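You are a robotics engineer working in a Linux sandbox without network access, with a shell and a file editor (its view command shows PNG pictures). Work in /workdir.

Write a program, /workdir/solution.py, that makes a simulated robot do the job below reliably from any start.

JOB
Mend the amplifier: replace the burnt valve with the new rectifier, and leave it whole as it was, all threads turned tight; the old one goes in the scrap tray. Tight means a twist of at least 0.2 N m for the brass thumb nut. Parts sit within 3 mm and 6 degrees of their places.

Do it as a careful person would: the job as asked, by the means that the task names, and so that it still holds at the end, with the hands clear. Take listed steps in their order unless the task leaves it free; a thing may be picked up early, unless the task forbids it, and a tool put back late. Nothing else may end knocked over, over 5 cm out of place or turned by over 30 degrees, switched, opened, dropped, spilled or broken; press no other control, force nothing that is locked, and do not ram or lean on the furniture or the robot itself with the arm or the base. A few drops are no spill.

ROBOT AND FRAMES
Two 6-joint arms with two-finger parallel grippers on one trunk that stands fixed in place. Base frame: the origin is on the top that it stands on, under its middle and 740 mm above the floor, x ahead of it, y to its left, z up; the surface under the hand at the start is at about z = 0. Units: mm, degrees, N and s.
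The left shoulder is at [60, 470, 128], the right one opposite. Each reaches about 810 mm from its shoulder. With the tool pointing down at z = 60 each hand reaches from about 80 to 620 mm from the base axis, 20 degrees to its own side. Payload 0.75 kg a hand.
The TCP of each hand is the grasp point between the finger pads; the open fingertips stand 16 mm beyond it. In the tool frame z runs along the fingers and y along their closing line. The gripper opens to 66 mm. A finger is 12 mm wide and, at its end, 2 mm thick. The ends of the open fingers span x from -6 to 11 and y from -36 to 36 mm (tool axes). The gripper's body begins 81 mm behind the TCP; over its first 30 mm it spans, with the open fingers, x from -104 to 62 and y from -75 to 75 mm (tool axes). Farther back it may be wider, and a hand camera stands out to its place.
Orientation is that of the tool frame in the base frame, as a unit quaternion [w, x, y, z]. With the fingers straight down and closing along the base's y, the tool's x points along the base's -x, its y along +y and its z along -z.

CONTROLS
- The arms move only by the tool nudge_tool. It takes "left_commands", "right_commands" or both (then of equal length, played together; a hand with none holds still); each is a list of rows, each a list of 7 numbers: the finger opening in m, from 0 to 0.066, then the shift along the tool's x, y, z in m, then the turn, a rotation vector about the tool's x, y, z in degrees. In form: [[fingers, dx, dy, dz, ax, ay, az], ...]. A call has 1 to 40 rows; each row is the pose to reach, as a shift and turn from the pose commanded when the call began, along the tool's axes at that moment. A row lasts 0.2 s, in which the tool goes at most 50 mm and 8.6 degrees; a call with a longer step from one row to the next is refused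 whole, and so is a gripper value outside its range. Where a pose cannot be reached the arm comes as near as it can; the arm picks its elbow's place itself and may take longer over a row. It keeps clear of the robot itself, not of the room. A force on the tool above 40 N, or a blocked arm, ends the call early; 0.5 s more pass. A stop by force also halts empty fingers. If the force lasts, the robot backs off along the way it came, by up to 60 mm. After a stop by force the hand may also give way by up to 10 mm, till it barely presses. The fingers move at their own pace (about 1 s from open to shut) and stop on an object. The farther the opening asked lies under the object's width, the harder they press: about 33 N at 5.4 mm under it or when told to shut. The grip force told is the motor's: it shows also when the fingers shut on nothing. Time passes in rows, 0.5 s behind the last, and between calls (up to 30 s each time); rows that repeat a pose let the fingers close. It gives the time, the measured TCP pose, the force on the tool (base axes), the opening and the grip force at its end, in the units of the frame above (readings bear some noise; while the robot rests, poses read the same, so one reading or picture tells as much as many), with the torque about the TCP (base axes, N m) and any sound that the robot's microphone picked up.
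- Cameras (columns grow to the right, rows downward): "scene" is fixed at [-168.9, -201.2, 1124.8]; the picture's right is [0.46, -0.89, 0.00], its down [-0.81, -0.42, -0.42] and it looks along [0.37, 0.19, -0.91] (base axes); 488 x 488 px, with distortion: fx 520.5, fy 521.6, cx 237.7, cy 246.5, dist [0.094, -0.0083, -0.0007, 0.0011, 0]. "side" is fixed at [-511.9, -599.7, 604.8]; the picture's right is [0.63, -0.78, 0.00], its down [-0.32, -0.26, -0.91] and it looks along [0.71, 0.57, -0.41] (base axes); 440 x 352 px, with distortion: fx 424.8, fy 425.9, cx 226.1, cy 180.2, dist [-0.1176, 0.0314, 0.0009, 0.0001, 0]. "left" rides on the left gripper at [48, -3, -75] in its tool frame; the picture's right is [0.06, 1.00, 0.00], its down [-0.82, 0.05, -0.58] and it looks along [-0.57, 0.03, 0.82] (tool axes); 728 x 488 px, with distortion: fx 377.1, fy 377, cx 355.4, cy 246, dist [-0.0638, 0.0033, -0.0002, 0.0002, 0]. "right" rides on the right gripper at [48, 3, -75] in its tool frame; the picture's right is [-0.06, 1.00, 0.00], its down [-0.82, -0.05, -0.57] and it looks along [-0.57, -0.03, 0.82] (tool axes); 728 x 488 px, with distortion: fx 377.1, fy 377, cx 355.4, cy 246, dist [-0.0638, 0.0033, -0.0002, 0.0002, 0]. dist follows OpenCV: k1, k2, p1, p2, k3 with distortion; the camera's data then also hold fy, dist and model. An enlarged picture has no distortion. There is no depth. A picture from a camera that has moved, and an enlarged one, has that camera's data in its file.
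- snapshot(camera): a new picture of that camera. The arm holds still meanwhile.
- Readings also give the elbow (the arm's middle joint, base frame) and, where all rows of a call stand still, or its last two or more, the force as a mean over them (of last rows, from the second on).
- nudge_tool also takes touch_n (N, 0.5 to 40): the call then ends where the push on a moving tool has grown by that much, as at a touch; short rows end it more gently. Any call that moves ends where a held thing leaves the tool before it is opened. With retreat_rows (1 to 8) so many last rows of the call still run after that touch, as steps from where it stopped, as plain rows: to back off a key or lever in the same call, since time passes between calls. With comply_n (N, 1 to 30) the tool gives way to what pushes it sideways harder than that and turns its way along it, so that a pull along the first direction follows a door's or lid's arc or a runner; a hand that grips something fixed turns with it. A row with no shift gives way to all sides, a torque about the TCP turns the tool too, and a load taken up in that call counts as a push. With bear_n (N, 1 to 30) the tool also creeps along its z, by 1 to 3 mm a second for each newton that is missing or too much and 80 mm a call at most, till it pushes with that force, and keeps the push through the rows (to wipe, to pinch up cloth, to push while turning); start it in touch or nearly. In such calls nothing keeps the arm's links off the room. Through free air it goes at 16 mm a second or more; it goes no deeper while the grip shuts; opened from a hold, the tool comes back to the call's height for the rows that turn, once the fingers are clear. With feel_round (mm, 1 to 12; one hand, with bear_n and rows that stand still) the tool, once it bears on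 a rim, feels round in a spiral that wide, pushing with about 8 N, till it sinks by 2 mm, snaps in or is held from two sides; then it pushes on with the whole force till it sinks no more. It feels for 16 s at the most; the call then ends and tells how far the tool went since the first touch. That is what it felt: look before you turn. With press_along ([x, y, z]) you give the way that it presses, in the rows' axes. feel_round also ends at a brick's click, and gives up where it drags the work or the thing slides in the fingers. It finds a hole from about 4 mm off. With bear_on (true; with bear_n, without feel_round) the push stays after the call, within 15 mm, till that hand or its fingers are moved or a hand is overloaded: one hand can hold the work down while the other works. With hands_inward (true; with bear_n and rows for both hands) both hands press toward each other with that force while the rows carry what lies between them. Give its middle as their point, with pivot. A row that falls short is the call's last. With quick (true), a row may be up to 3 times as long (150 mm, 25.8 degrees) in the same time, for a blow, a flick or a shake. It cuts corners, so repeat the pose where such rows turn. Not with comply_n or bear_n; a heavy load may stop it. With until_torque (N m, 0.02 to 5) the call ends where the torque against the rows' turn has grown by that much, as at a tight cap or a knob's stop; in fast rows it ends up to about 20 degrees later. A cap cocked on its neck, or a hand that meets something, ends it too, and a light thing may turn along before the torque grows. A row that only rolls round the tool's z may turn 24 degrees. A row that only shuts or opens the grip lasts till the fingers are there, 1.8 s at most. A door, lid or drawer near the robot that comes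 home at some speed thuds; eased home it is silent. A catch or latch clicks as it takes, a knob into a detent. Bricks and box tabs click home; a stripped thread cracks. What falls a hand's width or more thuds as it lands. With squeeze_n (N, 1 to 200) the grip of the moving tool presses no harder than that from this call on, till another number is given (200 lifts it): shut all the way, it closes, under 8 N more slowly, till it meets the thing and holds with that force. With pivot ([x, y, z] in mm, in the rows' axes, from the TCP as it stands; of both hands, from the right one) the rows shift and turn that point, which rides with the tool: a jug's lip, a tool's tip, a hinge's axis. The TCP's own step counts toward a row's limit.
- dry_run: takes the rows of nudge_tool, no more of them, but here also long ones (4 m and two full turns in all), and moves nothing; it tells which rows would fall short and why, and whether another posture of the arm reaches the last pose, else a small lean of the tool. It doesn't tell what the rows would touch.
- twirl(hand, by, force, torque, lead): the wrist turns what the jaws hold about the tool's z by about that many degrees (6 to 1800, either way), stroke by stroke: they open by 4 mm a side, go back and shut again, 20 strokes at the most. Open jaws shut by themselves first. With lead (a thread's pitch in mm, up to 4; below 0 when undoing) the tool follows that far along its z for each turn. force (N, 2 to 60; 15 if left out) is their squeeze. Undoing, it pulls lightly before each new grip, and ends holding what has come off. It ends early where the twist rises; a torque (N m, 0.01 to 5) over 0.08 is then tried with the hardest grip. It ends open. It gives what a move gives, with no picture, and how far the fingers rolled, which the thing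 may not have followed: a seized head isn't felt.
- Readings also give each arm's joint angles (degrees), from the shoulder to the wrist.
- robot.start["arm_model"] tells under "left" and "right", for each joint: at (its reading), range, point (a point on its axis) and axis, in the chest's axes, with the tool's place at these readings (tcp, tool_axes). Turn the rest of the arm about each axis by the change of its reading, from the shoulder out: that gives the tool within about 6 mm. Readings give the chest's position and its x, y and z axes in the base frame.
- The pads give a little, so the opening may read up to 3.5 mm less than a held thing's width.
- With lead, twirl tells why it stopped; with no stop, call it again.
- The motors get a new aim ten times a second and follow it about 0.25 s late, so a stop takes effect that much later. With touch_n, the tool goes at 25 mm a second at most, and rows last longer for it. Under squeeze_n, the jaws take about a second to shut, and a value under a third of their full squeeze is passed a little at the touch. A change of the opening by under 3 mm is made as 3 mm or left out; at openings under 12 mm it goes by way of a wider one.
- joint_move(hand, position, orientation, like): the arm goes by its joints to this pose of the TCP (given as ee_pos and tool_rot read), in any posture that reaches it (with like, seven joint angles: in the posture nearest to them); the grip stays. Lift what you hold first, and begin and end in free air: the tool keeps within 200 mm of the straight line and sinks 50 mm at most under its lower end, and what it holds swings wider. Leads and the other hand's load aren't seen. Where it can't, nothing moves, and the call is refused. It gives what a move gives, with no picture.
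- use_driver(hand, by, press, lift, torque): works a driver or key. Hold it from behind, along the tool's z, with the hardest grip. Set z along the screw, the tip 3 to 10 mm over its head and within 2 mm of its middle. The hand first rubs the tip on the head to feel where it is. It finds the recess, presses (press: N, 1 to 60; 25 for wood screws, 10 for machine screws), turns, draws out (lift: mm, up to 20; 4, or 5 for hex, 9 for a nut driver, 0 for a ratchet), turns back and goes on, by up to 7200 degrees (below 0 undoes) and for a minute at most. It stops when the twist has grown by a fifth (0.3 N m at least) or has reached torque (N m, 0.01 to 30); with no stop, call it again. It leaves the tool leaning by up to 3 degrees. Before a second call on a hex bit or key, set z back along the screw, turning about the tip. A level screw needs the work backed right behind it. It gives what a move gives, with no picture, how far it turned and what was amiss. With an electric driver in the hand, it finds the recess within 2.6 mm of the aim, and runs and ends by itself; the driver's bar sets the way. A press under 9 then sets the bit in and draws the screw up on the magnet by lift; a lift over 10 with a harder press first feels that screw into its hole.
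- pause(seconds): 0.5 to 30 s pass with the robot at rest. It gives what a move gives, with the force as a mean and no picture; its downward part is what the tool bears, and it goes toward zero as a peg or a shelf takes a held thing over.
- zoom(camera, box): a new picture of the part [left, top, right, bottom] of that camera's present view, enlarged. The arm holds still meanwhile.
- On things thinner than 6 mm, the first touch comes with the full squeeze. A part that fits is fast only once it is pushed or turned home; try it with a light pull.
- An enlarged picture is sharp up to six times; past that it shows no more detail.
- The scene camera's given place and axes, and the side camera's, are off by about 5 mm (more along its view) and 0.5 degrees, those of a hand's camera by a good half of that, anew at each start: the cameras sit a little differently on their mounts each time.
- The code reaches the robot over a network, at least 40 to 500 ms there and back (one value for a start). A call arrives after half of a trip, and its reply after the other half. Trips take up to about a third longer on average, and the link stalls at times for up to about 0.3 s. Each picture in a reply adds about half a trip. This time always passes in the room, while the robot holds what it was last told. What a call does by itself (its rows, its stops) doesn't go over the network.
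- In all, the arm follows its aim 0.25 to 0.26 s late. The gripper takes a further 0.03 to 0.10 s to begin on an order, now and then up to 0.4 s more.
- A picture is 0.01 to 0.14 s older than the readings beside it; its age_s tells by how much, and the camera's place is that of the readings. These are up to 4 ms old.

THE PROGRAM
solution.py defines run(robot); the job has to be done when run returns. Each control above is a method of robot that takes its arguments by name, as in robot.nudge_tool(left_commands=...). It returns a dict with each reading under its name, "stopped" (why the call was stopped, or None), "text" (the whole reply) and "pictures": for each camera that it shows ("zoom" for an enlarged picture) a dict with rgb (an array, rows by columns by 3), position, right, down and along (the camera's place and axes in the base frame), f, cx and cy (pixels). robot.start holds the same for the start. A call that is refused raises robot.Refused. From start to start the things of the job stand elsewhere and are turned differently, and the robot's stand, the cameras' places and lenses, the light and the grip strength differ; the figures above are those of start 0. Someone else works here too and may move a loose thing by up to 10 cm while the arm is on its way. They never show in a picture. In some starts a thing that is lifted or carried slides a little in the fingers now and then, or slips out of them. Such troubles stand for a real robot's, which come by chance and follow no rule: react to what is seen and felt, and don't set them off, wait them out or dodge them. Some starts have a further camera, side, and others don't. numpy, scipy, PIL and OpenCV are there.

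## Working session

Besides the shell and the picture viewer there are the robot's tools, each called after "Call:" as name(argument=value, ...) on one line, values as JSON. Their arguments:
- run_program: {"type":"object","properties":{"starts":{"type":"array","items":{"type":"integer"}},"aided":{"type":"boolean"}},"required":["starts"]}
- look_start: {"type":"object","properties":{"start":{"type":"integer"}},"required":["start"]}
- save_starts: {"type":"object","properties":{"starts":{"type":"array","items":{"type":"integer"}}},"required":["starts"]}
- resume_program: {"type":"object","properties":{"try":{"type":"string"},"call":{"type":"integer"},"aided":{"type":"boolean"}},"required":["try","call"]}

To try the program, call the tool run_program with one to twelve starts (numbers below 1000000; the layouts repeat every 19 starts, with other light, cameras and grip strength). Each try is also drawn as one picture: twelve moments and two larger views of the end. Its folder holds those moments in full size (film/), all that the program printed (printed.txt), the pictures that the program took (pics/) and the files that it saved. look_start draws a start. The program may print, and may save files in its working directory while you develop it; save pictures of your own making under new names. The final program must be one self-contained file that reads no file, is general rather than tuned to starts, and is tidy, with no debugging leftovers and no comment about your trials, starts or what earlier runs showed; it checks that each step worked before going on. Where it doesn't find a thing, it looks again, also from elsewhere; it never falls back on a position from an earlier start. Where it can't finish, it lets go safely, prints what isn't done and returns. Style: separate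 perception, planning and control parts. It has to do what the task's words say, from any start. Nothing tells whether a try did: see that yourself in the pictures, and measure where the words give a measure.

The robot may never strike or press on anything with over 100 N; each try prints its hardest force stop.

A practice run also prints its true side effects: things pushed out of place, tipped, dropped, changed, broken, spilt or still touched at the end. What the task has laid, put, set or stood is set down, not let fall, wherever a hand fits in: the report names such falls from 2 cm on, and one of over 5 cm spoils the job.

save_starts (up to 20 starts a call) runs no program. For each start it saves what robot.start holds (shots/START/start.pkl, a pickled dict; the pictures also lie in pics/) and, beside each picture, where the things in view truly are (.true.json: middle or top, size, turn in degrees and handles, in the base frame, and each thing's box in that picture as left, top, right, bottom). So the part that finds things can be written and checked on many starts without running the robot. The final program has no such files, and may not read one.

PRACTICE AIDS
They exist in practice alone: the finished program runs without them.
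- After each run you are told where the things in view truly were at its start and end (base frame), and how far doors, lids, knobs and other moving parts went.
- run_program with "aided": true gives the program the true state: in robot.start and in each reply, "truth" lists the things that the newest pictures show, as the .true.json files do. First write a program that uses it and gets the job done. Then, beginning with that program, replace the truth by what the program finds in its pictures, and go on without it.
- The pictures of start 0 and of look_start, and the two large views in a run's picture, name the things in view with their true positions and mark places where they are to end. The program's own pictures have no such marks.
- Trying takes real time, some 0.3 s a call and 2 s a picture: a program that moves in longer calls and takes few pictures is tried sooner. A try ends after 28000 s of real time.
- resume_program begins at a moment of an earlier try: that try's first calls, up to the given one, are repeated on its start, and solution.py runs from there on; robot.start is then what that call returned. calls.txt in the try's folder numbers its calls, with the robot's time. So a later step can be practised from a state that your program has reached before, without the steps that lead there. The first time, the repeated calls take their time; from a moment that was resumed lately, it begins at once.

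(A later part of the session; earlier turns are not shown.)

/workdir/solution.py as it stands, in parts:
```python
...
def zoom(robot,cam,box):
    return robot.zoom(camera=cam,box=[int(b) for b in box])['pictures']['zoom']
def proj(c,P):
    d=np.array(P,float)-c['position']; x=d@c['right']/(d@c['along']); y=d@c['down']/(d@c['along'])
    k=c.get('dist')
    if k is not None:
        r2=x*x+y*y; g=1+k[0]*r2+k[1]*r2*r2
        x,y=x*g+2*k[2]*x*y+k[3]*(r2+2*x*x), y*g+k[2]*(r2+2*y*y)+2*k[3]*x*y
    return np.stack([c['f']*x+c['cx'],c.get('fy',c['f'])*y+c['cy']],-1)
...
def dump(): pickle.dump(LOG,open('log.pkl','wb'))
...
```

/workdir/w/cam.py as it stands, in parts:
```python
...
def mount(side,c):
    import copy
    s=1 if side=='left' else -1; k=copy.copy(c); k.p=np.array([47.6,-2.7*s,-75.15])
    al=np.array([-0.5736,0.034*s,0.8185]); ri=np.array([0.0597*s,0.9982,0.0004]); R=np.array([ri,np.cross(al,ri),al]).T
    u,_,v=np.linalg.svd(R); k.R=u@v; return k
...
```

```bash
mkdir -p /workdir/src; cd /workdir/src; cat > 00_head.py <<'E'
"""Replace the burnt rectifier valve of an amplifier with two soft, loosely calibrated arms.

Units are mm, degrees, N and N m.  Poses are 4 x 4 matrices.  Unless said otherwise they
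are given in the bench frame: it is fixed to the amplifier, with its origin on the mat
under the middle socket, x toward the transformers, y along the valves and z up.
"""
import copy

import cv2
import numpy as np
from scipy.spatial.transform import Rotation


class Trouble(Exception):
    """A step that could not be done."""


# ======================================================================================
# Geometry
# ======================================================================================

EX, EY, EZ = np.eye(3)


def unit(v):
    v = np.asarray(v, float)
    return v / (np.linalg.norm(v, axis=-1, keepdims=True) + 1e-12)


def turn(vector):
    """The rotation matrix of a rotation vector."""
    return cv2.Rodrigues(np.radians(np.asarray(vector, float)))[0]


def turn_vector(matrix):
    return np.degrees(Rotation.from_matrix(matrix).as_rotvec())


def pose(place=(0, 0, 0), axes=None):
    T = np.eye(4)
    T[:3, 3] = place
    if axes is not None:
        T[:3, :3] = axes
    return T


def step(x):
    """The pose of a shift and a rotation vector."""
    return pose(x[:3], turn(x[3:6]))


def step_of(T):
    return np.r_[T[:3, 3], turn_vector(T[:3, :3])]


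def inverse(T):
    return pose(-T[:3, :3].T @ T[:3, 3], T[:3, :3].T)


def carry(T, points):
    return np.asarray(points, float) @ T[:3, :3].T + T[:3, 3]


def shifted(T, by):
    return pose(by) @ T


def spin(angle):
    return pose(axes=turn([0, 0, angle]))


def difference(goal, now):
    """Shift and turn from one pose to another, along the axes they are given in."""
    return np.r_[goal[:3, 3] - now[:3, 3], turn_vector(goal[:3, :3] @ now[:3, :3].T)]


def blend(a, b, share):
    d = difference(b, a) * share
    return pose(a[:3, 3] + d[:3], turn(d[3:]) @ a[:3, :3])


def heading(angle):
    return np.array([np.cos(np.radians(angle)), np.sin(np.radians(angle)), 0.0])


def bearing(v):
    return float(np.degrees(np.arctan2(v[1], v[0])))


def wrap(angle, period=360.0):
    return (angle + period / 2) % period - period / 2


def angle_between(a, b):
    return float(np.degrees(np.arccos(np.clip(unit(a) @ unit(b), -1, 1))))


def hand_pose(place, facing, lean=0.0):
    """Fingers down and the hand camera looking toward the bearing `facing`.

    With a positive lean the fingertips point ahead, along that bearing.
    """
    return pose(place, turn([0, 0, facing]) @ turn([0, 180 - lean, 0]))

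E
cat > 10_vision.py <<'E'

# ======================================================================================
# Perception: cameras and the fit of edge models to pictures
# ======================================================================================

class View:
    """A picture with its lens and its camera's pose; `blind` masks what hides the scene."""

    def __init__(self, picture):
        self.image = np.asarray(picture["rgb"], np.float32)
        self.height, self.width = self.image.shape[:2]
        u, _, v = np.linalg.svd(np.array([picture[k] for k in ("right", "down", "along")], float).T)
        self.pose = pose(picture["position"], u @ v)
        self.focal = np.array([picture["f"], picture.get("fy") or picture["f"]], float)
        self.centre = np.array([picture["cx"], picture["cy"]], float)
        dist = picture.get("dist")
        self.dist = np.zeros(5) if dist is None else np.asarray(dist, float)
        self.blind = np.zeros((self.height, self.width), bool)

    @property
    def eye(self):
        return self.pose[:3, 3]

    def at(self, new_pose):
        view = copy.copy(self)
        view.pose = new_pose
        return view

    def depth(self, points):
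        return (np.asarray(points, float) - self.eye) @ self.pose[:3, 2]

    def pixels(self, points):
        d = (np.asarray(points, float) - self.eye) @ self.pose[:3, :3]
        z = np.maximum(d[..., 2], 1.0)
        x, y = d[..., 0] / z, d[..., 1] / z
        k1, k2, p1, p2 = self.dist[:4]
        r2 = np.minimum(x * x + y * y, 2.0)
        gain = 1 + k1 * r2 + k2 * r2 * r2
        bent = np.stack([x * gain + 2 * p1 * x * y + p2 * (r2 + 2 * x * x),
                         y * gain + 2 * p2 * x * y + p1 * (r2 + 2 * y * y)], -1)
        return bent * self.focal + self.centre

    def rays(self, pixels):
        flat = (np.asarray(pixels, float) - self.centre) / self.focal
        flat = cv2.undistortPoints(flat.reshape(-1, 1, 2), np.eye(3), self.dist).reshape(flat.shape)
        return unit(np.concatenate([flat, np.ones(flat.shape[:-1] + (1,))], -1) @ self.pose[:3, :3].T)

    def on_level(self, pixels, z):
        """Where the rays of these pixels meet the level z."""
        rays = self.rays(pixels)
        return self.eye + rays * ((z - self.eye[2]) / np.minimum(rays[..., 2], -1e-3))[..., None]

    def shows(self, points, margin=4):
        u = self.pixels(points)
        inside = ((u[..., 0] > margin) & (u[..., 0] < self.width - 1 - margin) & (u[..., 1] > margin)
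                  & (u[..., 1] < self.height - 1 - margin) & (self.depth(points) > 20))
        column = np.clip(u[..., 0], 0, self.width - 1).astype(int)
        row = np.clip(u[..., 1], 0, self.height - 1).astype(int)
        return inside & ~self.blind[row, column]

    def outline(self, points, grow=0):
        """A mask of the convex hull of these points in the picture."""
        mask = np.zeros((self.height, self.width), np.uint8)
        hull = cv2.convexHull(np.clip(self.pixels(points), -2e4, 2e4).astype(np.int32))
        cv2.fillConvexPoly(mask, hull, 1)
        if grow:
            cv2.polylines(mask, [hull], True, 1, 2 * int(grow) + 1)
        return mask > 0

    def hide(self, points, grow=4):
        self.blind = self.blind | self.outline(points, grow)

    def colours(self, points):
        return sample(self.image, self.pixels(points))


def sample(image, pixels):
    flat = np.asarray(pixels, np.float32).reshape(-1, 2)
    count = len(flat)
    flat = np.vstack([flat, np.zeros((-count % 1024, 2), np.float32)]).reshape(-1, 1024, 2)
    values = cv2.remap(image, flat, None, cv2.INTER_LINEAR, borderMode=cv2.BORDER_REPLICATE)
    return values.reshape((-1,) + image.shape[2:])[:count].reshape(np.shape(pixels)[:-1] + image.shape[2:])


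# An edge model is an array with a row for each sample: its point, the edge's direction, the
# outward normal and a polarity (1: darker inside, -1: lighter inside, 0: either).

def edge_rows(points, along, outward, polarity):
    points = np.asarray(points, float)
    return np.c_[points, np.broadcast_to(along, points.shape), np.broadcast_to(outward, points.shape),
                 np.full(len(points), float(polarity))]


def line_edges(a, b, outward, polarity, count):
    a, b = np.asarray(a, float), np.asarray(b, float)
    shares = (np.arange(count)[:, None] + 0.5) / count
    return edge_rows(a + shares * (b - a), unit(b - a), outward, polarity)


def ring_edges(centre, radius, polarity=0, count=24):
    out = np.array([heading(a) for a in np.arange(count) * 360.0 / count])
    return edge_rows(np.asarray(centre, float) + radius * out, np.cross(EZ, out), out, polarity)


def flank_edges(centre, radius, z0, z1, eye, polarity=0, count=8):
    """The two outlines of an upright cylinder."""
    centre = np.array([centre[0], centre[1], 0.0])
    toward = (eye - centre) * [1, 1, 0]
    spread = np.degrees(np.arccos(min(radius / (np.linalg.norm(toward) + 1e-9), 1.0)))
    rows = []
    for sign in (-1, 1):
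        out = heading(bearing(toward) + sign * spread)
        foot = centre + radius * out
        rows.append(line_edges(foot + z0 * EZ, foot + z1 * EZ, out, polarity, count))
    return np.vstack(rows)


def box_edges(box, eye, polarity=0, rounding=0.0, spacing=4.0, creases=False):
    """The outline of a box as seen from `eye`, and its near edges if `creases`."""
    corners = np.array(box, float)
    rows = [np.zeros((0, 10))]
    for axis in range(3):
        a, b = [i for i in range(3) if i != axis]
        length = corners[1, axis] - corners[0, axis] - 2 * rounding - 2
        count = int(length / spacing)
        for side_a, side_b in ((0, 0), (0, 1), (1, 0), (1, 1)):
            na, nb = np.eye(3)[a] * (2 * side_a - 1), np.eye(3)[b] * (2 * side_b - 1)
            start = np.zeros(3)
            start[[axis, a, b]] = corners[0, axis] + rounding + 1, corners[side_a, a], corners[side_b, b]
            facing = int((eye - start) @ na > 0) + int((eye - start) @ nb > 0)
            if count < 1 or facing == 0 or (facing == 2 and not creases):
                continue
            out = unit(na + nb if facing == 2 else np.cross(np.eye(3)[axis], eye - start))
            out *= np.sign(out @ (na + nb))
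            if nb[2] >= 0:
                start += rounding * (out - na - nb)
            rows.append(line_edges(start, start + length * np.eye(3)[axis], out, polarity * (facing == 1), count))
    return np.vstack(rows)


def behind(points, eye, boxes, margin=0.8):
    """Which points are hidden from the eye by one of the boxes."""
    hidden = np.zeros(len(points), bool)
    sight = eye - points
    sight = np.where(abs(sight) < 1e-9, 1e-9, sight)
    for low, high in boxes:
        t0, t1 = (np.add(low, margin) - points) / sight, (np.subtract(high, margin) - points) / sight
        enter, leave = np.minimum(t0, t1).max(1), np.maximum(t0, t1).min(1)
        hidden |= (enter < leave) & (leave > 0) & (enter < 1)
    return hidden


def seen_edges(view, model, T):
    """The samples of a model at pose T that a view shows, with their pixels and normals."""
    local = view.at(inverse(T) @ view.pose)
    rows, boxes = model(local.eye)
    rows = rows[local.shows(rows[:, :3]) & ~behind(rows[:, :3], local.eye, boxes)]
    pixels = local.pixels(rows[:, :3])
    along = unit(local.pixels(rows[:, :3] + 0.1 * rows[:, 3:6]) - pixels)
    normals = np.c_[along[:, 1], -along[:, 0]]
    outward = local.pixels(rows[:, :3] + 0.1 * rows[:, 6:9]) - pixels
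    normals *= np.where((outward * normals).sum(1) < 0, -1, 1)[:, None]
    return rows, pixels, normals


def nearest_edges(image, pixels, normals, polarity, reach):
    """How far along each normal the likeliest edge lies, and a weight for its contrast."""
    offsets = np.arange(-reach - 1, reach + 1.01)
    along = np.c_[-normals[:, 1], normals[:, 0]]
    line = pixels[:, None] + offsets[None, :, None] * normals[:, None]
    profile = sum(sample(image, line + k * along[:, None]) for k in (-1.5, 0, 1.5)) / 3
    slope, offsets = (profile[:, 2:] - profile[:, :-2]) / 2, offsets[1:-1]
    size = np.where(polarity[:, None] * slope.mean(2) < 0, 0, np.sqrt((slope ** 2).mean(2)))
    contrast = size / np.sqrt(profile[:, 1:-1].mean(2) + 12)
    peak = np.zeros(size.shape, bool)
    peak[:, 1:-1] = (size[:, 1:-1] >= size[:, :-2]) & (size[:, 1:-1] > size[:, 2:])
    merit = peak * np.minimum(contrast, 1 + 0.2 * contrast) * np.exp(-0.5 * (offsets / (0.8 * reach)) ** 2)
    n, i = np.arange(len(pixels)), merit.argmax(1).clip(1, len(offsets) - 2)
    before, top, after = size[n, i - 1], size[n, i], size[n, i + 1]
    fine = np.clip(0.5 * (before - after) / np.minimum(before - 2 * top + after, -1e-6), -0.5, 0.5)
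    return offsets[i] + fine, peak[n, i] * np.clip((contrast[n, i] - 0.15) / 0.4, 0, 1)


class Fit:
    """Parameters that lay a model on pictures; `support` is the share of samples on an edge."""

    def __init__(self, x, cov, support=0.0, count=0):
        self.x, self.cov, self.support, self.count = x, cov, support, count

    def good(self, support=0.55, count=25):
        return self.support >= support and self.count >= count


def fit_edges(views, model, place, spread, reaches, start=None):
    """Find x so that the model at the pose place(x) lies on the edges of the views.

    `spread` holds the standard deviations (or the covariance) of x about zero, and
    `reaches` how many pixels far each round looks.
    """
    spread = np.asarray(spread, float)
    prior = np.linalg.inv(spread) if spread.ndim == 2 else np.diag(spread ** -2.0)
    x = np.zeros(len(prior)) if start is None else np.array(start, float)
    for reach in reaches:
        found = []
        for view in views:
            rows, pixels, normals = seen_edges(view, model, place(x))
            if len(rows):
                offsets, weights = nearest_edges(view.image, pixels, normals, rows[:, 9], reach)
                found.append((view, rows[:, :3], pixels + offsets[:, None] * normals, normals, weights))
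        if not found:
            return Fit(x, np.linalg.inv(prior))

        def misses(x):
            T = place(x)
            return np.concatenate([((goal - view.pixels(carry(T, points))) * normals).sum(1)
                                   for view, points, goal, normals, _ in found])

        weights, scale = np.concatenate([f[4] for f in found]), max(0.5, reach / 5)
        for _ in range(3):
            miss = misses(x)
            slopes = np.stack([(miss - misses(x + 0.01 * e)) / 0.01 for e in np.eye(len(x))], 1)
            w = weights / (scale ** 2 + miss ** 2) / 4
            normal = slopes.T @ (slopes * w[:, None]) + prior
            x = x + np.linalg.solve(normal, slopes.T @ (w * miss) - prior @ x)
    on_edge = (abs(misses(x)) < max(1.0, reaches[-1] / 3)) & (weights > 0.3)
    return Fit(x, np.linalg.inv(normal), float(on_edge.mean()), int(on_edge.sum()))


class Slopes:
    """Smoothed colour gradients of a view, to score many placements of a model at once."""

    def __init__(self, view, blur):
        self.view = view
        smooth = cv2.GaussianBlur(np.sqrt(view.image + 8), (0, 0), blur) * (blur / 2.5)
        self.gx, self.gy = cv2.Sobel(smooth, -1, 1, 0) / 8, cv2.Sobel(smooth, -1, 0, 1) / 8
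        for g in (self.gx, self.gy):
            g[view.blind] = 0
            g[[0, -1]] = 0
            g[:, [0, -1]] = 0

    def score(self, pixels, normals, polarity):
        column = np.clip(pixels[..., 0] + 0.5, 0, self.view.width - 1).astype(int)
        row = np.clip(pixels[..., 1] + 0.5, 0, self.view.height - 1).astype(int)
        gx, gy = self.gx[row, column], self.gy[row, column]
        nx, ny = normals[:, 0, None].astype(np.float32), normals[:, 1, None].astype(np.float32)
        across, along = gx * nx + gy * ny, gx * ny - gy * nx
        size = np.sqrt((across ** 2).mean(-1)) * (across.mean(-1) * polarity >= 0)
        return np.clip((size - 2 * np.sqrt((along ** 2).mean(-1))) / 0.15, 0, 1).mean(-1)


def search_camera_turn(view, model, span=10.0, roll=8.0):
    """The turn of a camera, about its own axes, that best lays a model on its picture."""
    rows, _, normals = seen_edges(view, model, np.eye(4))
    if len(rows) < 20:
        return np.zeros(3)
    every = len(rows) // 200 + 1
    rows, normals = rows[::every], normals[::every]
    slopes, local = Slopes(view, 2.5), view.at(np.eye(4))
    points = carry(inverse(view.pose), rows[:, :3])
    tilts = np.arange(-span, span + 0.01, np.degrees(4 / view.focal[0]))
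    best = (-1.0, np.zeros(3))
    for twist in np.arange(-roll, roll + 0.01, 2.0):
        turns = np.array([(a, b, twist) for a in tilts for b in tilts])
        moved = points @ Rotation.from_rotvec(np.radians(turns)).as_matrix()
        scores = slopes.score(local.pixels(moved), normals, rows[:, 9])
        if scores.max() > best[0]:
            best = (scores.max(), turns[scores.argmax()])
    return best[1]

E
cat > 20_models.py <<'E'

# ======================================================================================
# Perception: the shapes of the things
# ======================================================================================

DECK_Z = 50.0
STUD_Y = 112.0
NUT_RADIUS, NUT_HEIGHT, NUT_SEAT_Z = 13.0, 13.0, 53.0
CHASSIS = ((-45, -140, 8), (125, 140, DECK_Z))
CAGE = ((-26.8, -74.7, DECK_Z), (26.8, 74.7, 156))
FLANGES = [((-16, -126.8, DECK_Z), (16, -74.7, 53)), ((-16, 74.7, DECK_Z), (16, 126.8, 53))]
CORES = [((78.2, -112.8, DECK_Z), (105.9, -37.1, 112)), ((78.2, 37.1, DECK_Z), (105.9, 112.8, 112))]
BELLS = [((66, -107, 49), (119, -43, 107)), ((66, 43, 49), (119, 107, 107))]
CAPACITOR = ((79, -16, DECK_Z), (111, 16, 108))


def box_corners(box):
    return np.array([(x, y, z) for x in (box[0][0], box[1][0]) for y in (box[0][1], box[1][1])
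                     for z in (box[0][2], box[1][2])], float)


def cage_model(eye):
    rows = [box_edges(CAGE, eye, 1, spacing=3)]
    for flange in FLANGES:
        edges = box_edges(flange, eye, 1, spacing=2)
        rows.append(edges[abs(edges[:, 1]) > CAGE[1][1] + 1])
    return np.vstack(rows), [CAGE] + FLANGES


class Amplifier:
    """The amplifier with the parts that are on it at present."""

    def __init__(self):
        self.caged = True
        self.nuts = {1: NUT_SEAT_Z, -1: NUT_SEAT_Z}
        self.valves = {-1, 0, 1}

    def __call__(self, eye):
        rows = [box_edges(CHASSIS, eye, 0, 2.0, 5.0, True), ring_edges((95, 0, 109.6), 16.4)]
        rows += [box_edges(core, eye, 1) for core in CORES]
        boxes = [((-44, -139, 0), (124, 139, 49.5)), CAPACITOR] + CORES + BELLS
        if self.caged:
            edges, solids = cage_model(eye)
            rows.append(edges)
            boxes += solids
        for end, z in self.nuts.items():
            boxes.append(((-13, end * STUD_Y - 13, z), (13, end * STUD_Y + 13, z + NUT_HEIGHT)))
        return np.vstack(rows), boxes


def finger_model(opening):
    """The outlines of both fingers that a hand camera sees, in the tool frame."""
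    rows = []
    for sign in (-1, 1):
        def at(x, y, z):
            return np.array([x, sign * (y + opening / 2), z])
        inward = -sign * EY
        rows += [line_edges(at(8.4, 0, 16), at(0.6, -0.08, 16), inward, 1, 8),
                 line_edges(at(-1.4, 0.05, 14.8), at(-21.6, 5.7, -40), inward, 1, 25),
                 line_edges(at(9.6, 0.1, 15.3), at(16.5, 15.9, -20), EX, 1, 20)]
    rows = np.vstack(rows)
    return lambda eye: (rows, [])


def finger_hulls(opening):
    blade = [(10.5, 0, 16), (-1, 0, 16), (-1, 2, 16), (10, 2, 16), (-22, 5, -40), (-21, 24, -40),
             (21, 24, -40), (23, 2, -42)]
    root = [(23, 2, -42), (33, 2, -53), (35, 28, -56), (21, 24, -40), (-22, 5, -40), (-27, 6, -56),
            (-27, 28, -56), (20, 2, -62), (20, 28, -62)]
    return [(np.array(part, float) + [0, opening / 2, 0]) * [1, sign, 1]
            for part in (blade, root) for sign in (-1, 1)]

E
cat > 40_arm.py <<'E'

# ======================================================================================
# Control: one arm
# ======================================================================================

OPEN = 66.0
JOINTS = [0, 1, 3, 4, 5, 6]
STIFFNESS = np.radians([43.0, 265.0, 227.0, 10.4, 37.1, 10.4])  # N m per degree
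USUAL_PLAY = np.array([0.35, 0.4, 0.5, 0.1, 0.15, 0.35])  # how far a moving joint trails its aim


class Chain:
    """The kinematics that the robot reports for an arm, in the base frame."""

    def __init__(self, model, chest):
        self.chest = chest
        self.zero = np.array(model["at"], float)[JOINTS]
        self.limits = np.array(model["range"], float)[JOINTS]
        self.axes = unit(np.array(model["axis"], float)[JOINTS])
        self.points = np.array(model["point"], float)[JOINTS]
        u, _, v = np.linalg.svd(np.array(model["tool_axes"], float).T)
        self.tool = pose(model["tcp"], u @ v)

    def frames(self, q):
        """The tool's pose, and each joint's axis and a point on it."""
        T, axes, points = self.chest, [], []
        for axis, point, angle in zip(self.axes, self.points, q - self.zero):
            axes.append(T[:3, :3] @ axis)
            points.append(T[:3, :3] @ point + T[:3, 3])
            R = turn(axis * angle)
            T = T @ pose(point - R @ point, R)
        return T @ self.tool, np.array(axes), np.array(points)

    def forward(self, q):
        return self.frames(q)[0]

    def motion(self, q):
        """The tool's pose, and its shift and turn for a degree of each joint."""
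        T, axes, points = self.frames(q)
        return T, np.vstack([np.radians(np.cross(axes, T[:3, 3] - points)).T, axes.T])

    def solve(self, goal, seed):
        """The joint angles near the seed that reach the goal, or None."""
        q, weight = np.array(seed, float), np.array([1, 1, 1, 3, 3, 3.0])
        for _ in range(25):
            T, J = self.motion(q)
            miss = difference(goal, T) * weight
            if abs(miss).max() < 0.01:
                return q
            J = J * weight[:, None]
            change = np.linalg.solve(J.T @ J + 1e-3 * np.eye(6), J.T @ miss)
            q += change * min(1.0, 25 / abs(change).max())
        return None

    def room(self, q):
        """How many degrees the posture is from a joint's stop, a straight elbow or a straight wrist."""
        return min((q - self.limits[:, 0]).min(), (self.limits[:, 1] - q).min(), q[2] - 18, q[4] - 8)


class Arm:
    """An arm that learns from its camera where its hand truly is, and moves by that.

    The true pose is  base @ forward(q + offsets) @ tool.  A Kalman filter keeps the 18
    numbers of offsets, base and tool.  `lag` is how far each joint trails its command.
    """

    def __init__(self, robot, side, start):
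        self.robot, self.side = robot, side
        self.end = 1 if side == "left" else -1
        chest = pose(start["chest position"], np.array(start["chest axes"], float).T)
        self.chain = Chain(start["arm_model"][side], chest)
        self.read(start)
        self.opening = OPEN
        self.mount = inverse(self.read_pose) @ View(start["pictures"][side]).pose
        self.bench = np.eye(4)
        self.errors = np.zeros(18)
        self.cov = np.diag(np.array([1.2, 1, 1, 2.5, 2, 2.5, 10, 10, 3, 0.6, 0.6, 2, 1, 1, 1, 0.3, 0.3, 0.3]) ** 2)
        self.play, self.lag = USUAL_PLAY.copy(), np.zeros(6)

    # ---- readings and the true pose

    def read(self, reply):
        w, x, y, z = reply[self.side + "_tool_rot"]
        self.read_pose = pose(reply[self.side + "_ee_pos"], Rotation.from_quat([x, y, z, w]).as_matrix())
        rough = np.array(reply[self.side + "_joint angles"], float)[JOINTS]
        T, J = self.chain.motion(rough)
        weight = np.array([1, 1, 1, 0.5, 0.5, 0.5])
        J, miss = J * weight[:, None], difference(self.read_pose, T) * weight
        self.q = rough + np.linalg.solve(J.T @ J + np.eye(6), J.T @ miss)
        self.force = np.array(reply[self.side + "_force"], float)
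        self.torque = np.array(reply[self.side + "_ft_torque"], float)
        self.width = float(reply[self.side + "_grip_width"])
        self.grip_force = float(reply[self.side + "_gripper_force"])
        self.stopped, self.text = reply.get("stopped"), reply.get("text", "")

    def base(self, errors):
        foot = pose(carry(self.chain.chest, self.chain.points[0]))
        return inverse(self.bench) @ foot @ step(errors[6:12]) @ inverse(foot)

    def true_pose(self, q, errors=None):
        errors = self.errors if errors is None else errors
        return self.base(errors) @ self.chain.forward(q + errors[:6]) @ step(errors[12:])

    @property
    def pose(self):
        return self.true_pose(self.q)

    @property
    def place(self):
        return self.pose[:3, 3]

    @property
    def shoulder(self):
        return carry(self.base(self.errors) @ self.chain.chest, self.chain.points[1])

    def joints_for(self, goal, seed):
        flange = inverse(self.base(self.errors)) @ goal @ inverse(step(self.errors[12:]))
        q = self.chain.solve(flange, seed + self.errors[:6])
        return None if q is None else q - self.errors[:6]

    # ---- the hand camera

    def view(self, picture):
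        view = View(picture).at(self.mount)
        for hull in finger_hulls(max(self.width, 0.0)):
            view.hide(hull, 5 * view.focal[0] / 377)
        return view.at(self.pose @ self.mount)

    def picture(self):
        return self.robot.snapshot(camera=self.side)["pictures"][self.side]

    def look(self):
        self.last_view = self.view(self.picture())
        return self.last_view

    def look_closely(self, point, radius):
        """An enlarged view of what lies within `radius` of a point."""
        whole = self.last_view.at(self.pose @ self.mount)
        middle = whole.pixels(point)
        half = max(radius * whole.focal[0] / max(whole.depth(point), 20.0), whole.height / 12)
        half = min(half, whole.height / 2) * np.array([whole.width / whole.height, 1])
        middle = np.clip(middle, half, np.array([whole.width, whole.height]) - half)
        box = [int(round(v)) for v in np.r_[middle - half, middle + half]]
        return self.view(self.robot.zoom(camera=self.side, box=box)["pictures"]["zoom"])

    def calibrate_mount(self, pictures):
        """Find how the camera truly sits, from the open fingers in its pictures."""
        views = [View(picture).at(self.mount) for picture in pictures]
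        fit = fit_edges(views, finger_model(OPEN + 0.05), lambda x: self.mount @ inverse(self.mount @ step(x)),
                        [2.5, 2.5, 3.5, 0.25, 0.25, 0.25], (28, 20, 14, 8, 5, 3, 2))
        if fit.good(0.6):
            self.mount = self.mount @ step(fit.x)
        return fit.good(0.6)

    def camera_slopes(self):
        back = inverse(self.pose @ self.mount)
        return np.stack([step_of(back @ self.true_pose(self.q, self.errors + 0.01 * e) @ self.mount) / 0.01
                         for e in np.eye(18)], 1)

    def sight(self, model, view=None):
        """Correct the hand's pose by how the amplifier looks; gives the view, or None if it fails."""
        view = self.look() if view is None else view
        drift = np.array([0.02, 0.03, 0.03, 0.06, 0.06, 0.08] + [0.1] * 3 + [0] * 3 + [0.05] * 3 + [0] * 3)
        self.cov = self.cov + np.diag(drift ** 2)
        H, camera = self.camera_slopes(), view.pose
        doubt = H @ self.cov @ H.T
        loose = doubt + np.diag([1.5, 1.5, 1.5, 0.5, 0.5, 0.5]) ** 2

        def place(x):
            return camera @ inverse(camera @ step(x))

        fit = None
        if np.sqrt(np.trace(doubt[3:, 3:])) < 1.5:
            fit = fit_edges([view], model, place, loose, (9, 5, 3, 2))
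        if fit is None or not fit.good():
            start = np.r_[0, 0, 0, search_camera_turn(view, model)]
            fit = fit_edges([view], model, place, 4 * loose + np.eye(6), (16, 12, 8, 5, 3, 2), start)
        self.last_fit = fit
        if not fit.good(count=50):
            return None
        noise = fit.cov + np.diag([0.1, 0.1, 0.1, 0.03, 0.03, 0.03]) ** 2
        gain = self.cov @ H.T @ np.linalg.inv(doubt + noise)
        before, seen = self.errors.copy(), camera @ step(fit.x)
        for _ in range(3):
            miss = step_of(inverse(self.pose @ self.mount) @ seen)
            self.errors = before + gain @ (miss + H @ (self.errors - before))
        self.cov = self.cov - gain @ H @ self.cov
        return view.at(self.pose @ self.mount)

    # ---- moves

    def send(self, aims, openings, **options):
        """Command the joints through these aims, a row each."""
        aim, before = self.q + self.lag, self.q
        back = inverse(self.chain.forward(aim))
        rows = []
        for q, opening in zip(aims, openings):
            x = step_of(back @ self.chain.forward(q))
            rows.append([float(v) for v in np.r_[np.clip(opening, 0, OPEN) / 1000, x[:3] / 1000, x[3:]]])
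        self.read(self.robot.nudge_tool(**{self.side + "_commands": rows}, **options))
        self.opening = openings[-1]
        self.lag = np.zeros(6) if self.stopped else aims[-1] - self.q
        return self.q - before

    def route(self, goals, pace, swing, seed=None):
        """Joint angles, a row apart, along straight lines through the goals; None if out of reach."""
        q = self.q if seed is None else seed
        now, path = self.true_pose(q), []
        for goal in goals:
            d = difference(goal, now)
            count = int(np.ceil(max(np.linalg.norm(d[:3]) / pace, np.linalg.norm(d[3:]) / swing, 1e-3)))
            for i in range(count):
                q, before = self.joints_for(blend(now, goal, (i + 1) / count), q), q
                if q is None or self.chain.room(q) < 0 or abs(q - before).max() > 40:
                    return None
                path.append(q)
            now = goal
        return path

    def lead(self, path):
        """Aims that lead each joint by its play, so that the hand keeps to the path."""
        aims, lag, q = [], self.lag.copy(), self.q
        for goal in path:
            lag = np.where(abs(goal - q) > 0.025, np.sign(goal - q) * self.play, lag)
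            aims.append(goal + lag)
            q = goal
        return aims, lag

    def follow(self, path, opening=None, **options):
        """Run along a path of joint angles in free air; False if the hand was stopped."""
        opening = self.opening if opening is None else opening
        while path:
            count = min(len(path), 18)
            part, path = path[:count], path[count:]
            aims, lag = self.lead(part)
            first, was = self.q, self.lag
            self.send(aims, [opening] * count, **options)
            if self.stopped:
                return False
            self.note_play(self.q - first, was, lag, abs(part[-1] - first).max() < 3)
        return True

    def note_play(self, moved, was, meant, short):
        """Keep track of each joint's play: a joint that has just moved trails by all of it."""
        if not short:
            self.lag = meant
            return
        moving = (abs(moved) > 0.08) & (moved * meant > 0)
        reversed_ = moving & (was * meant < 0)
        self.play = np.where(reversed_, self.play + 0.3 * (self.lag * np.sign(meant) - self.play), self.play)
        self.play = np.clip(np.where(moving, self.play, np.maximum(self.play, abs(self.lag))),
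                            0.4 * USUAL_PLAY, 3 * USUAL_PLAY)
        self.lag = np.where(moving, np.sign(meant) * self.play, np.clip(self.lag, -self.play, self.play))

    def move(self, *goals, pace=35.0, swing=7.5, opening=None, **options):
        path = self.route(goals, pace, swing)
        if path is None:
            raise Trouble(f"the {self.side} arm cannot reach {np.round(goals[-1][:3, 3])}")
        return self.follow(path, opening, **options)

    def settle(self, goal, within=0.5, tries=6):
        """Close in on a pose by small steps; gives the distance left."""
        for _ in range(tries):
            d = difference(goal, self.pose)
            if np.linalg.norm(d[:3]) < within and np.linalg.norm(d[3:]) < 0.3 + within:
                break
            self.move(goal, pace=10.0)
        return float(np.linalg.norm(goal[:3, 3] - self.place))

    def grip(self, opening, squeeze=None):
        options = {} if squeeze is None else {"squeeze_n": squeeze}
        lag = self.lag
        self.send([self.q + lag] * 2, [opening] * 2, **options)
        self.lag = np.clip(self.lag, -self.play, self.play)
        return self.width

E
cat > ../w/build.py <<'E'
import sys,glob,base64,zlib,pickle
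src=''.join(open(f).read() for f in sorted(glob.glob('/workdir/src/*.py')))
if len(sys.argv)>1:
    src+=open('/workdir/w/dev.py').read()
    if len(sys.argv)>2: src+='\nSTATE=%r\n'%base64.b64encode(zlib.compress(open(sys.argv[2],'rb').read()))
    src+=open(sys.argv[1]).read()
open('/workdir/solution.py','w').write(src.rstrip()+'\n')
import ast; ast.parse(src)
E
cat > ../w/dev.py <<'E'

# ---------------- dev harness
import pickle, base64, zlib, time
np.set_printoptions(precision=2,suppress=True,linewidth=170)
class Spy:
    def __init__(s,robot): s.r=robot; s.start=robot.start; s.Refused=robot.Refused; s.n=0; s.truth={}; s.clock=0; s.note(robot.start)
    def note(s,r):
        for t in r.get('truth') or []:
            n=t['name']
            if n=='brass thumb nut': n='nut%+d'%(1 if t['centre'][1]>s.mid() else -1)
            s.truth[n]=t
        s.clock=r.get('clock',s.clock); s.last=r
    def mid(s): return s.truth['valve stand']['centre'][1]-230 if 'valve stand' in s.truth else 10
    def __getattr__(s,name):
        if name.startswith('__'): raise AttributeError(name)
        def call(**kw):
            r=getattr(s.r,name)(**kw); s.n+=1; s.note(r); return r
        return call
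class _P(pickle.Pickler):
    def persistent_id(s,o): return 'robot' if isinstance(o,Spy) else None
    def reducer_override(s,o):
        if isinstance(o,View):
            d=dict(o.__dict__); d['image']=None; d['blind']=None; return (_mk,('View',),d)
        if type(o).__module__==View.__module__ and not isinstance(o,type) and type(o).__name__ in globals(): return (_mk_,(type(o).__name__,),o.__dict__)
        return NotImplemented
def _mk(n): return object.__new__(globals()[n])
_mk_=_mk
def _enc(o,memo):
    if isinstance(o,Spy): return ('@robot',)
    if type(o).__name__ in globals() and hasattr(o,'__dict__') and not isinstance(o,type):
        if id(o) in memo: return ('@ref',id(o))
        memo[id(o)]=1; d=dict(o.__dict__)
        if isinstance(o,View): d['image']=None; d['blind']=None
        return ('@obj',id(o),type(o).__name__,_enc(d,memo))
    if isinstance(o,dict): return {k:_enc(v,memo) for k,v in o.items()}
    if isinstance(o,list): return [_enc(v,memo) for v in o]
    if isinstance(o,tuple): return ('@tuple',[_enc(v,memo) for v in o])
    return o
def _dec(o,robot,memo):
    if isinstance(o,tuple):
        if o[0]=='@robot': return robot
        if o[0]=='@ref': return memo[o[1]]
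        if o[0]=='@tuple': return tuple(_dec(v,robot,memo) for v in o[1])
        x=memo[o[1]]=_mk(o[2]); x.__dict__.update(_dec(o[3],robot,memo)); return x
    if isinstance(o,dict): return {k:_dec(v,robot,memo) for k,v in o.items()}
    if isinstance(o,list): return [_dec(v,robot,memo) for v in o]
    return o
def save(name,obj,robot):
    pickle.dump((robot.n,robot.truth,_enc(obj,{})),open(name+'.pkl','wb')); print('SAVED',name,'call',robot.n,'clock',robot.clock)
def restore(robot):
    n,t,o=pickle.loads(zlib.decompress(base64.b64decode(STATE))); robot.n=n; robot.truth={**t,**robot.truth}; return _dec(o,robot,{})
def show(a,tag=''):
    T=a.pose; print('%4d'%a.robot.n,tag,a.side[0],T[:3,3],'z',(T[:2,2]*57.3).round(1),'face %.1f'%bearing(-T[:3,0]),'F',a.force,'T',a.torque,'w',a.width,'gf',a.grip_force,a.stopped or '')
def extra(a): return [l for l in a.text.split('\n') if not l.startswith(('left_','right_','chest','clock','left joints','right joints'))]
def tr(robot,name):
    t=robot.truth.get(name); return None if t is None else (t['centre'],t['yaw'],t['tilt'],t['foot_top_z'])
def fixed_zoom(robot,cam,P,half,start):
    v=View({**start[cam],'rgb':np.zeros(start[cam]['shape'],np.uint8)}); u=v.pixels(P); h=half*v.focal[0]/v.depth(P); hh=np.array([h*v.width/v.height,h]); u=np.clip(u,hh,[v.width,v.height]-hh)
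    return robot.zoom(camera=cam,box=[int(x) for x in np.r_[u-hh,u+hh]])
def cams(robot): return {k:{**{a:b for a,b in p.items() if a!='rgb'},'shape':p['rgb'].shape} for k,p in robot.start['pictures'].items()}
E
cd /workdir; cat > w/e.py <<'E'
def run(robot):
    robot=Spy(robot); A=np.array(robot.truth['valve cage']['centre'])*[1,1,0]; amp=Amplifier(); C=cams(robot)
    arms=[Arm(robot,s,robot.start) for s in('left','right')]
    for a in arms:
        e=a.end; a.bench=pose(A); f=-90*e
        a.move(hand_pose([0,e*240,260],f)); pic=a.picture()
        print('mount',a.calibrate_mount([pic,robot.start['pictures'][a.side]]),a.mount[:3,3])
        for T in(None,hand_pose([0,e*190,190],f),hand_pose([20,e*120,230],f+e*40,-15),hand_pose([0,e*112,125],f)):
            if T is not None: a.move(T)
            b=a.pose; v=a.sight(amp); print(v is not None,'%.2f'%a.last_fit.support,a.last_fit.count,difference(a.pose,b))
        for T in(hand_pose([0,e*112,110],f),hand_pose([2,e*112,110],f),hand_pose([0,e*114,110],f),hand_pose([0,e*112,100],f)):
            a.move(T,pace=10); n=robot.n; d0=difference(T,a.pose); d=a.settle(T,0.4); print('settle',d0,robot.n-n,'%.2f'%d,a.play)
        b=a.pose; v=a.sight(amp); print(v is not None,'%.2f'%a.last_fit.support,a.last_fit.count,difference(a.pose,b))
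    save('s1',(A,amp,arms,C),robot)
E
python3 w/build.py w/e.py
```

```text
(no output)
```

Call:
run_program(starts=[0], aided=true)

```text
start 0: the program crashed; ended at 8 s after 8 calls; force stops 0; side effects: none; picture: runs/006_start0/film.png
truly, at the start (base frame, mm): valve cage middle [165.0, -40.0, 103.0], turned -90.0 degrees; output valve middle [165.0, 6.0, 99.0], turned -90.0 degrees; output valve middle [165.0, -86.0, 99.0], turned -90.0 degrees; rectifier middle [88.0, 211.0, 14.0], turned -136.0 degrees; brass thumb nut middle [165.0, 72.0, 60.0], turned -90.0 degrees; brass thumb nut middle [165.0, -152.0, 60.0], turned -90.0 degrees; burnt valve middle [165.0, -40.0, 99.0], turned -90.0 degrees; amp scrap top [265.0, -320.0, 4.0], turned -90.0 degrees; scrap tray middle [265.0, -320.0, 15.0], turned -90.0 degrees; leaflet middle [402.0, 215.0, 133.0], turned -90.0 degrees; amplifier chassis middle [205.0, -40.0, 56.0], turned -90.0 degrees; valve stand middle [235.0, 190.0, 9.0], turned -90.0 degrees; valve socket carton middle [515.0, -500.0, 40.0], turned -94.0 degrees; mixed part carton middle [505.0, 760.0, 50.0], turned -93.0 degrees
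truly, at the end (base frame, mm): valve cage middle [165.0, -40.0, 103.0], turned -90.0 degrees; output valve middle [165.0, 6.0, 99.0], turned -90.0 degrees; output valve middle [165.0, -86.0, 99.0], turned -90.0 degrees; rectifier middle [88.0, 211.0, 14.0], turned -136.0 degrees; brass thumb nut middle [165.0, 72.0, 60.0], turned -90.0 degrees; brass thumb nut middle [165.0, -152.0, 60.0], turned -90.0 degrees; burnt valve middle [165.0, -40.0, 99.0], turned -90.0 degrees; amp scrap top [265.0, -320.0, 4.0], turned -90.0 degrees; amplifier chassis middle [205.0, -40.0, 56.0], turned -90.0 degrees; valve stand middle [235.0, 190.0, 9.0], turned -90.0 degrees; leaflet middle [402.0, 215.0, 133.0], turned -90.0 degrees; scrap tray middle [265.0, -320.0, 15.0], turned -90.0 degrees; valve socket carton middle [515.0, -500.0, 40.0], turned -94.0 degrees
mount True [ 44.96  -2.05 -77.05]
True 0.83 382 [-5.71 -2.56  1.47 -1.77  2.38 -0.9 ]
True 0.83 316 [ 0.5   0.83 -0.84  0.15  0.14  0.21]
True 0.71 245 [ 1.09  0.64  1.41 -0.13 -0.13  0.25]
Traceback (most recent call last):
  File "solution.py", line 790, in run
    if T is not None: a.move(T)
                      ~~~~~~^^^
  File "solution.py", line 704, in move
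    return self.follow(path, opening, **options)
           ~~~~~~~~~~~^^^^^^^^^^^^^^^^^^^^^^^^^^
  File "solution.py", line 682, in follow
    self.send(aims, [opening] * count, **options)
    ~~~~~~~~~^^^^^^^^^^^^^^^^^^^^^^^^^^^^^^^^^^^^
  File "solution.py", line 645, in send
    self.read(self.robot.nudge_tool(**{self.side + "_commands": rows}, **options))
              ~~~~~~~~~~~~~~~~~~~~~^^^^^^^^^^^^^^^^^^^^^^^^^^^^^^^^^^^^^^^^^^^^^^
  File "solution.py", line 738, in call
    r=getattr(s.r,name)(**kw); s.n+=1; s.note(r); return r
Refused: row 1 steps farther than a row can; nothing moved
```

```bash
cd /workdir; python3 - <<'E'
s=open('src/40_arm.py').read()
old=s[s.index('    def send(self'):s.index('    def route(')]
new='''    def command(self, steps, openings, **options):
        """One call of rows: each a step from the present command, with an opening."""
        rows = [[float(v) for v in np.r_[np.clip(opening, 0, OPEN) / 1000, x[:3] / 1000, x[3:]]]
                for x, opening in zip(steps, openings)]
        self.read(self.robot.nudge_tool(**{self.side + "_commands": rows}, **options))
        self.opening = openings[-1]

    def send(self, aims, opening, **options):
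        """Command the joints through these aims, with as many rows as the row limits ask for."""
        last = self.chain.forward(self.q + self.lag)
        back, steps = inverse(last), []
        for aim in map(self.chain.forward, aims):
            d = difference(aim, last)
            count = int(max(np.linalg.norm(d[:3]) / 48, np.linalg.norm(d[3:]) / 8.3)) + 1
            steps += [step_of(back @ blend(last, aim, (i + 1) / count)) for i in range(count)]
            last = aim
        self.command(steps, [opening] * len(steps), **options)
        self.lag = np.zeros(6) if self.stopped else aims[-1] - self.q

'''
s=s.replace(old,new).replace("self.send(aims, [opening] * count, **options)","self.send(aims, opening, **options)").replace("self.send([self.q + lag] * 2, [opening] * 2, **options)","self.send([self.q + lag] * 2, opening, **options)").replace("swing=7.5","swing=7.0")
open('src/40_arm.py','w').write(s)
E
python3 w/build.py w/e.py
```

```text
(no output)
```

Call:
run_program(starts=[0], aided=true)

```text
start 0: the program ran to its end; ended at 64 s after 71 calls; force stops 0; side effects: none; picture: runs/007_start0/film.png
truly, at the start (base frame, mm): valve cage middle [165.0, -40.0, 103.0], turned -90.0 degrees; output valve middle [165.0, 6.0, 99.0], turned -90.0 degrees; output valve middle [165.0, -86.0, 99.0], turned -90.0 degrees; rectifier middle [88.0, 211.0, 14.0], turned -136.0 degrees; brass thumb nut middle [165.0, 72.0, 60.0], turned -90.0 degrees; brass thumb nut middle [165.0, -152.0, 60.0], turned -90.0 degrees; burnt valve middle [165.0, -40.0, 99.0], turned -90.0 degrees; amp scrap top [265.0, -320.0, 4.0], turned -90.0 degrees; scrap tray middle [265.0, -320.0, 15.0], turned -90.0 degrees; leaflet middle [402.0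, 215.0, 133.0], turned -90.0 degrees; amplifier chassis middle [205.0, -40.0, 56.0], turned -90.0 degrees; valve stand middle [235.0, 190.0, 9.0], turned -90.0 degrees; valve socket carton middle [515.0, -500.0, 40.0], turned -94.0 degrees; mixed part carton middle [505.0, 760.0, 50.0], turned -93.0 degrees
truly, at the end (base frame, mm): valve cage middle [165.0, -40.0, 103.0], turned -90.0 degrees; output valve middle [165.0, 6.0, 99.0], turned -90.0 degrees; output valve middle [165.0, -86.0, 99.0], turned -90.0 degrees; rectifier middle [88.0, 211.0, 14.0], turned -136.0 degrees; brass thumb nut middle [165.0, 72.0, 60.0], turned -90.0 degrees; brass thumb nut middle [165.0, -152.0, 60.0], turned -90.0 degrees; burnt valve middle [165.0, -40.0, 99.0], turned -90.0 degrees; amp scrap top [265.0, -320.0, 4.0], turned -90.0 degrees; amplifier chassis middle [205.0, -40.0, 56.0], turned -90.0 degrees; valve stand middle [235.0, 190.0, 9.0], turned -90.0 degrees; scrap tray middle [265.0, -320.0, 15.0], turned -90.0 degrees; leaflet middle [402.0, 215.0, 133.0], turned -90.0 degrees
mount True [ 44.96  -2.04 -77.05]
True 0.83 381 [-5.92 -2.26  1.5  -1.73  2.38 -0.95]
True 0.82 314 [ 1.01  0.61 -0.99  0.15  0.07  0.32]
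True 0.72 249 [ 0.62  0.17  1.65 -0.21 -0.09  0.3 ]
True 0.91 283 [-0.87  0.02  0.34 -0.08  0.1  -0.26]
settle [-0.1  -0.07 -1.75  0.36  0.13  0.33] 6 1.53 [0.36 0.86 0.67 0.12 0.12 0.34]
settle [ 0.67 -0.43  3.23 -0.31 -0.34  0.21] 5 0.24 [0.42 0.59 0.5  0.3  0.06 0.23]
settle [ 0.8   0.25  0.43  0.04 -0.25 -0.15] 2 0.35 [0.43 0.58 0.47 0.3  0.21 0.33]
settle [-0.03  1.98 -0.57  0.3   0.06  0.08] 6 1.81 [0.47 0.63 0.52 0.18 0.08 0.34]
True 0.92 239 [ 0.04 -0.02 -0.2   0.    0.05  0.08]
mount True [ 45.88   3.28 -71.68]
True 0.79 394 [-0.96 -0.69 -0.61 -0.73  1.04 -4.27]
True 0.81 309 [-0.55 -0.17 -0.49  0.03 -0.04 -0.1 ]
True 0.82 286 [-1.07  0.26  0.92 -0.06 -0.35 -0.06]
True 0.88 262 [-0.08 -0.2  -0.09  0.02  0.03  0.05]
settle [-0.68  0.11 -0.98 -0.23  0.2   0.01] 6 2.01 [0.43 0.57 0.73 0.06 0.18 0.26]
settle [-0.64  1.62  2.45  0.28 -0.12  0.28] 6 2.31 [0.26 0.82 0.47 0.27 0.45 0.49]
settle [-2.22  1.33 -0.13  0.14  0.21  0.1 ] 6 1.60 [0.32 0.48 0.35 0.2  0.06 0.26]
settle [-0.53  0.07 -3.48 -0.39  0.17  0.26] 6 2.72 [0.66 0.64 0.36 0.21 0.11 0.5 ]
True 0.82 203 [ 0.05 -0.04  0.01 -0.01  0.03 -0.11]
SAVED s1 call 71 clock 63.7
```

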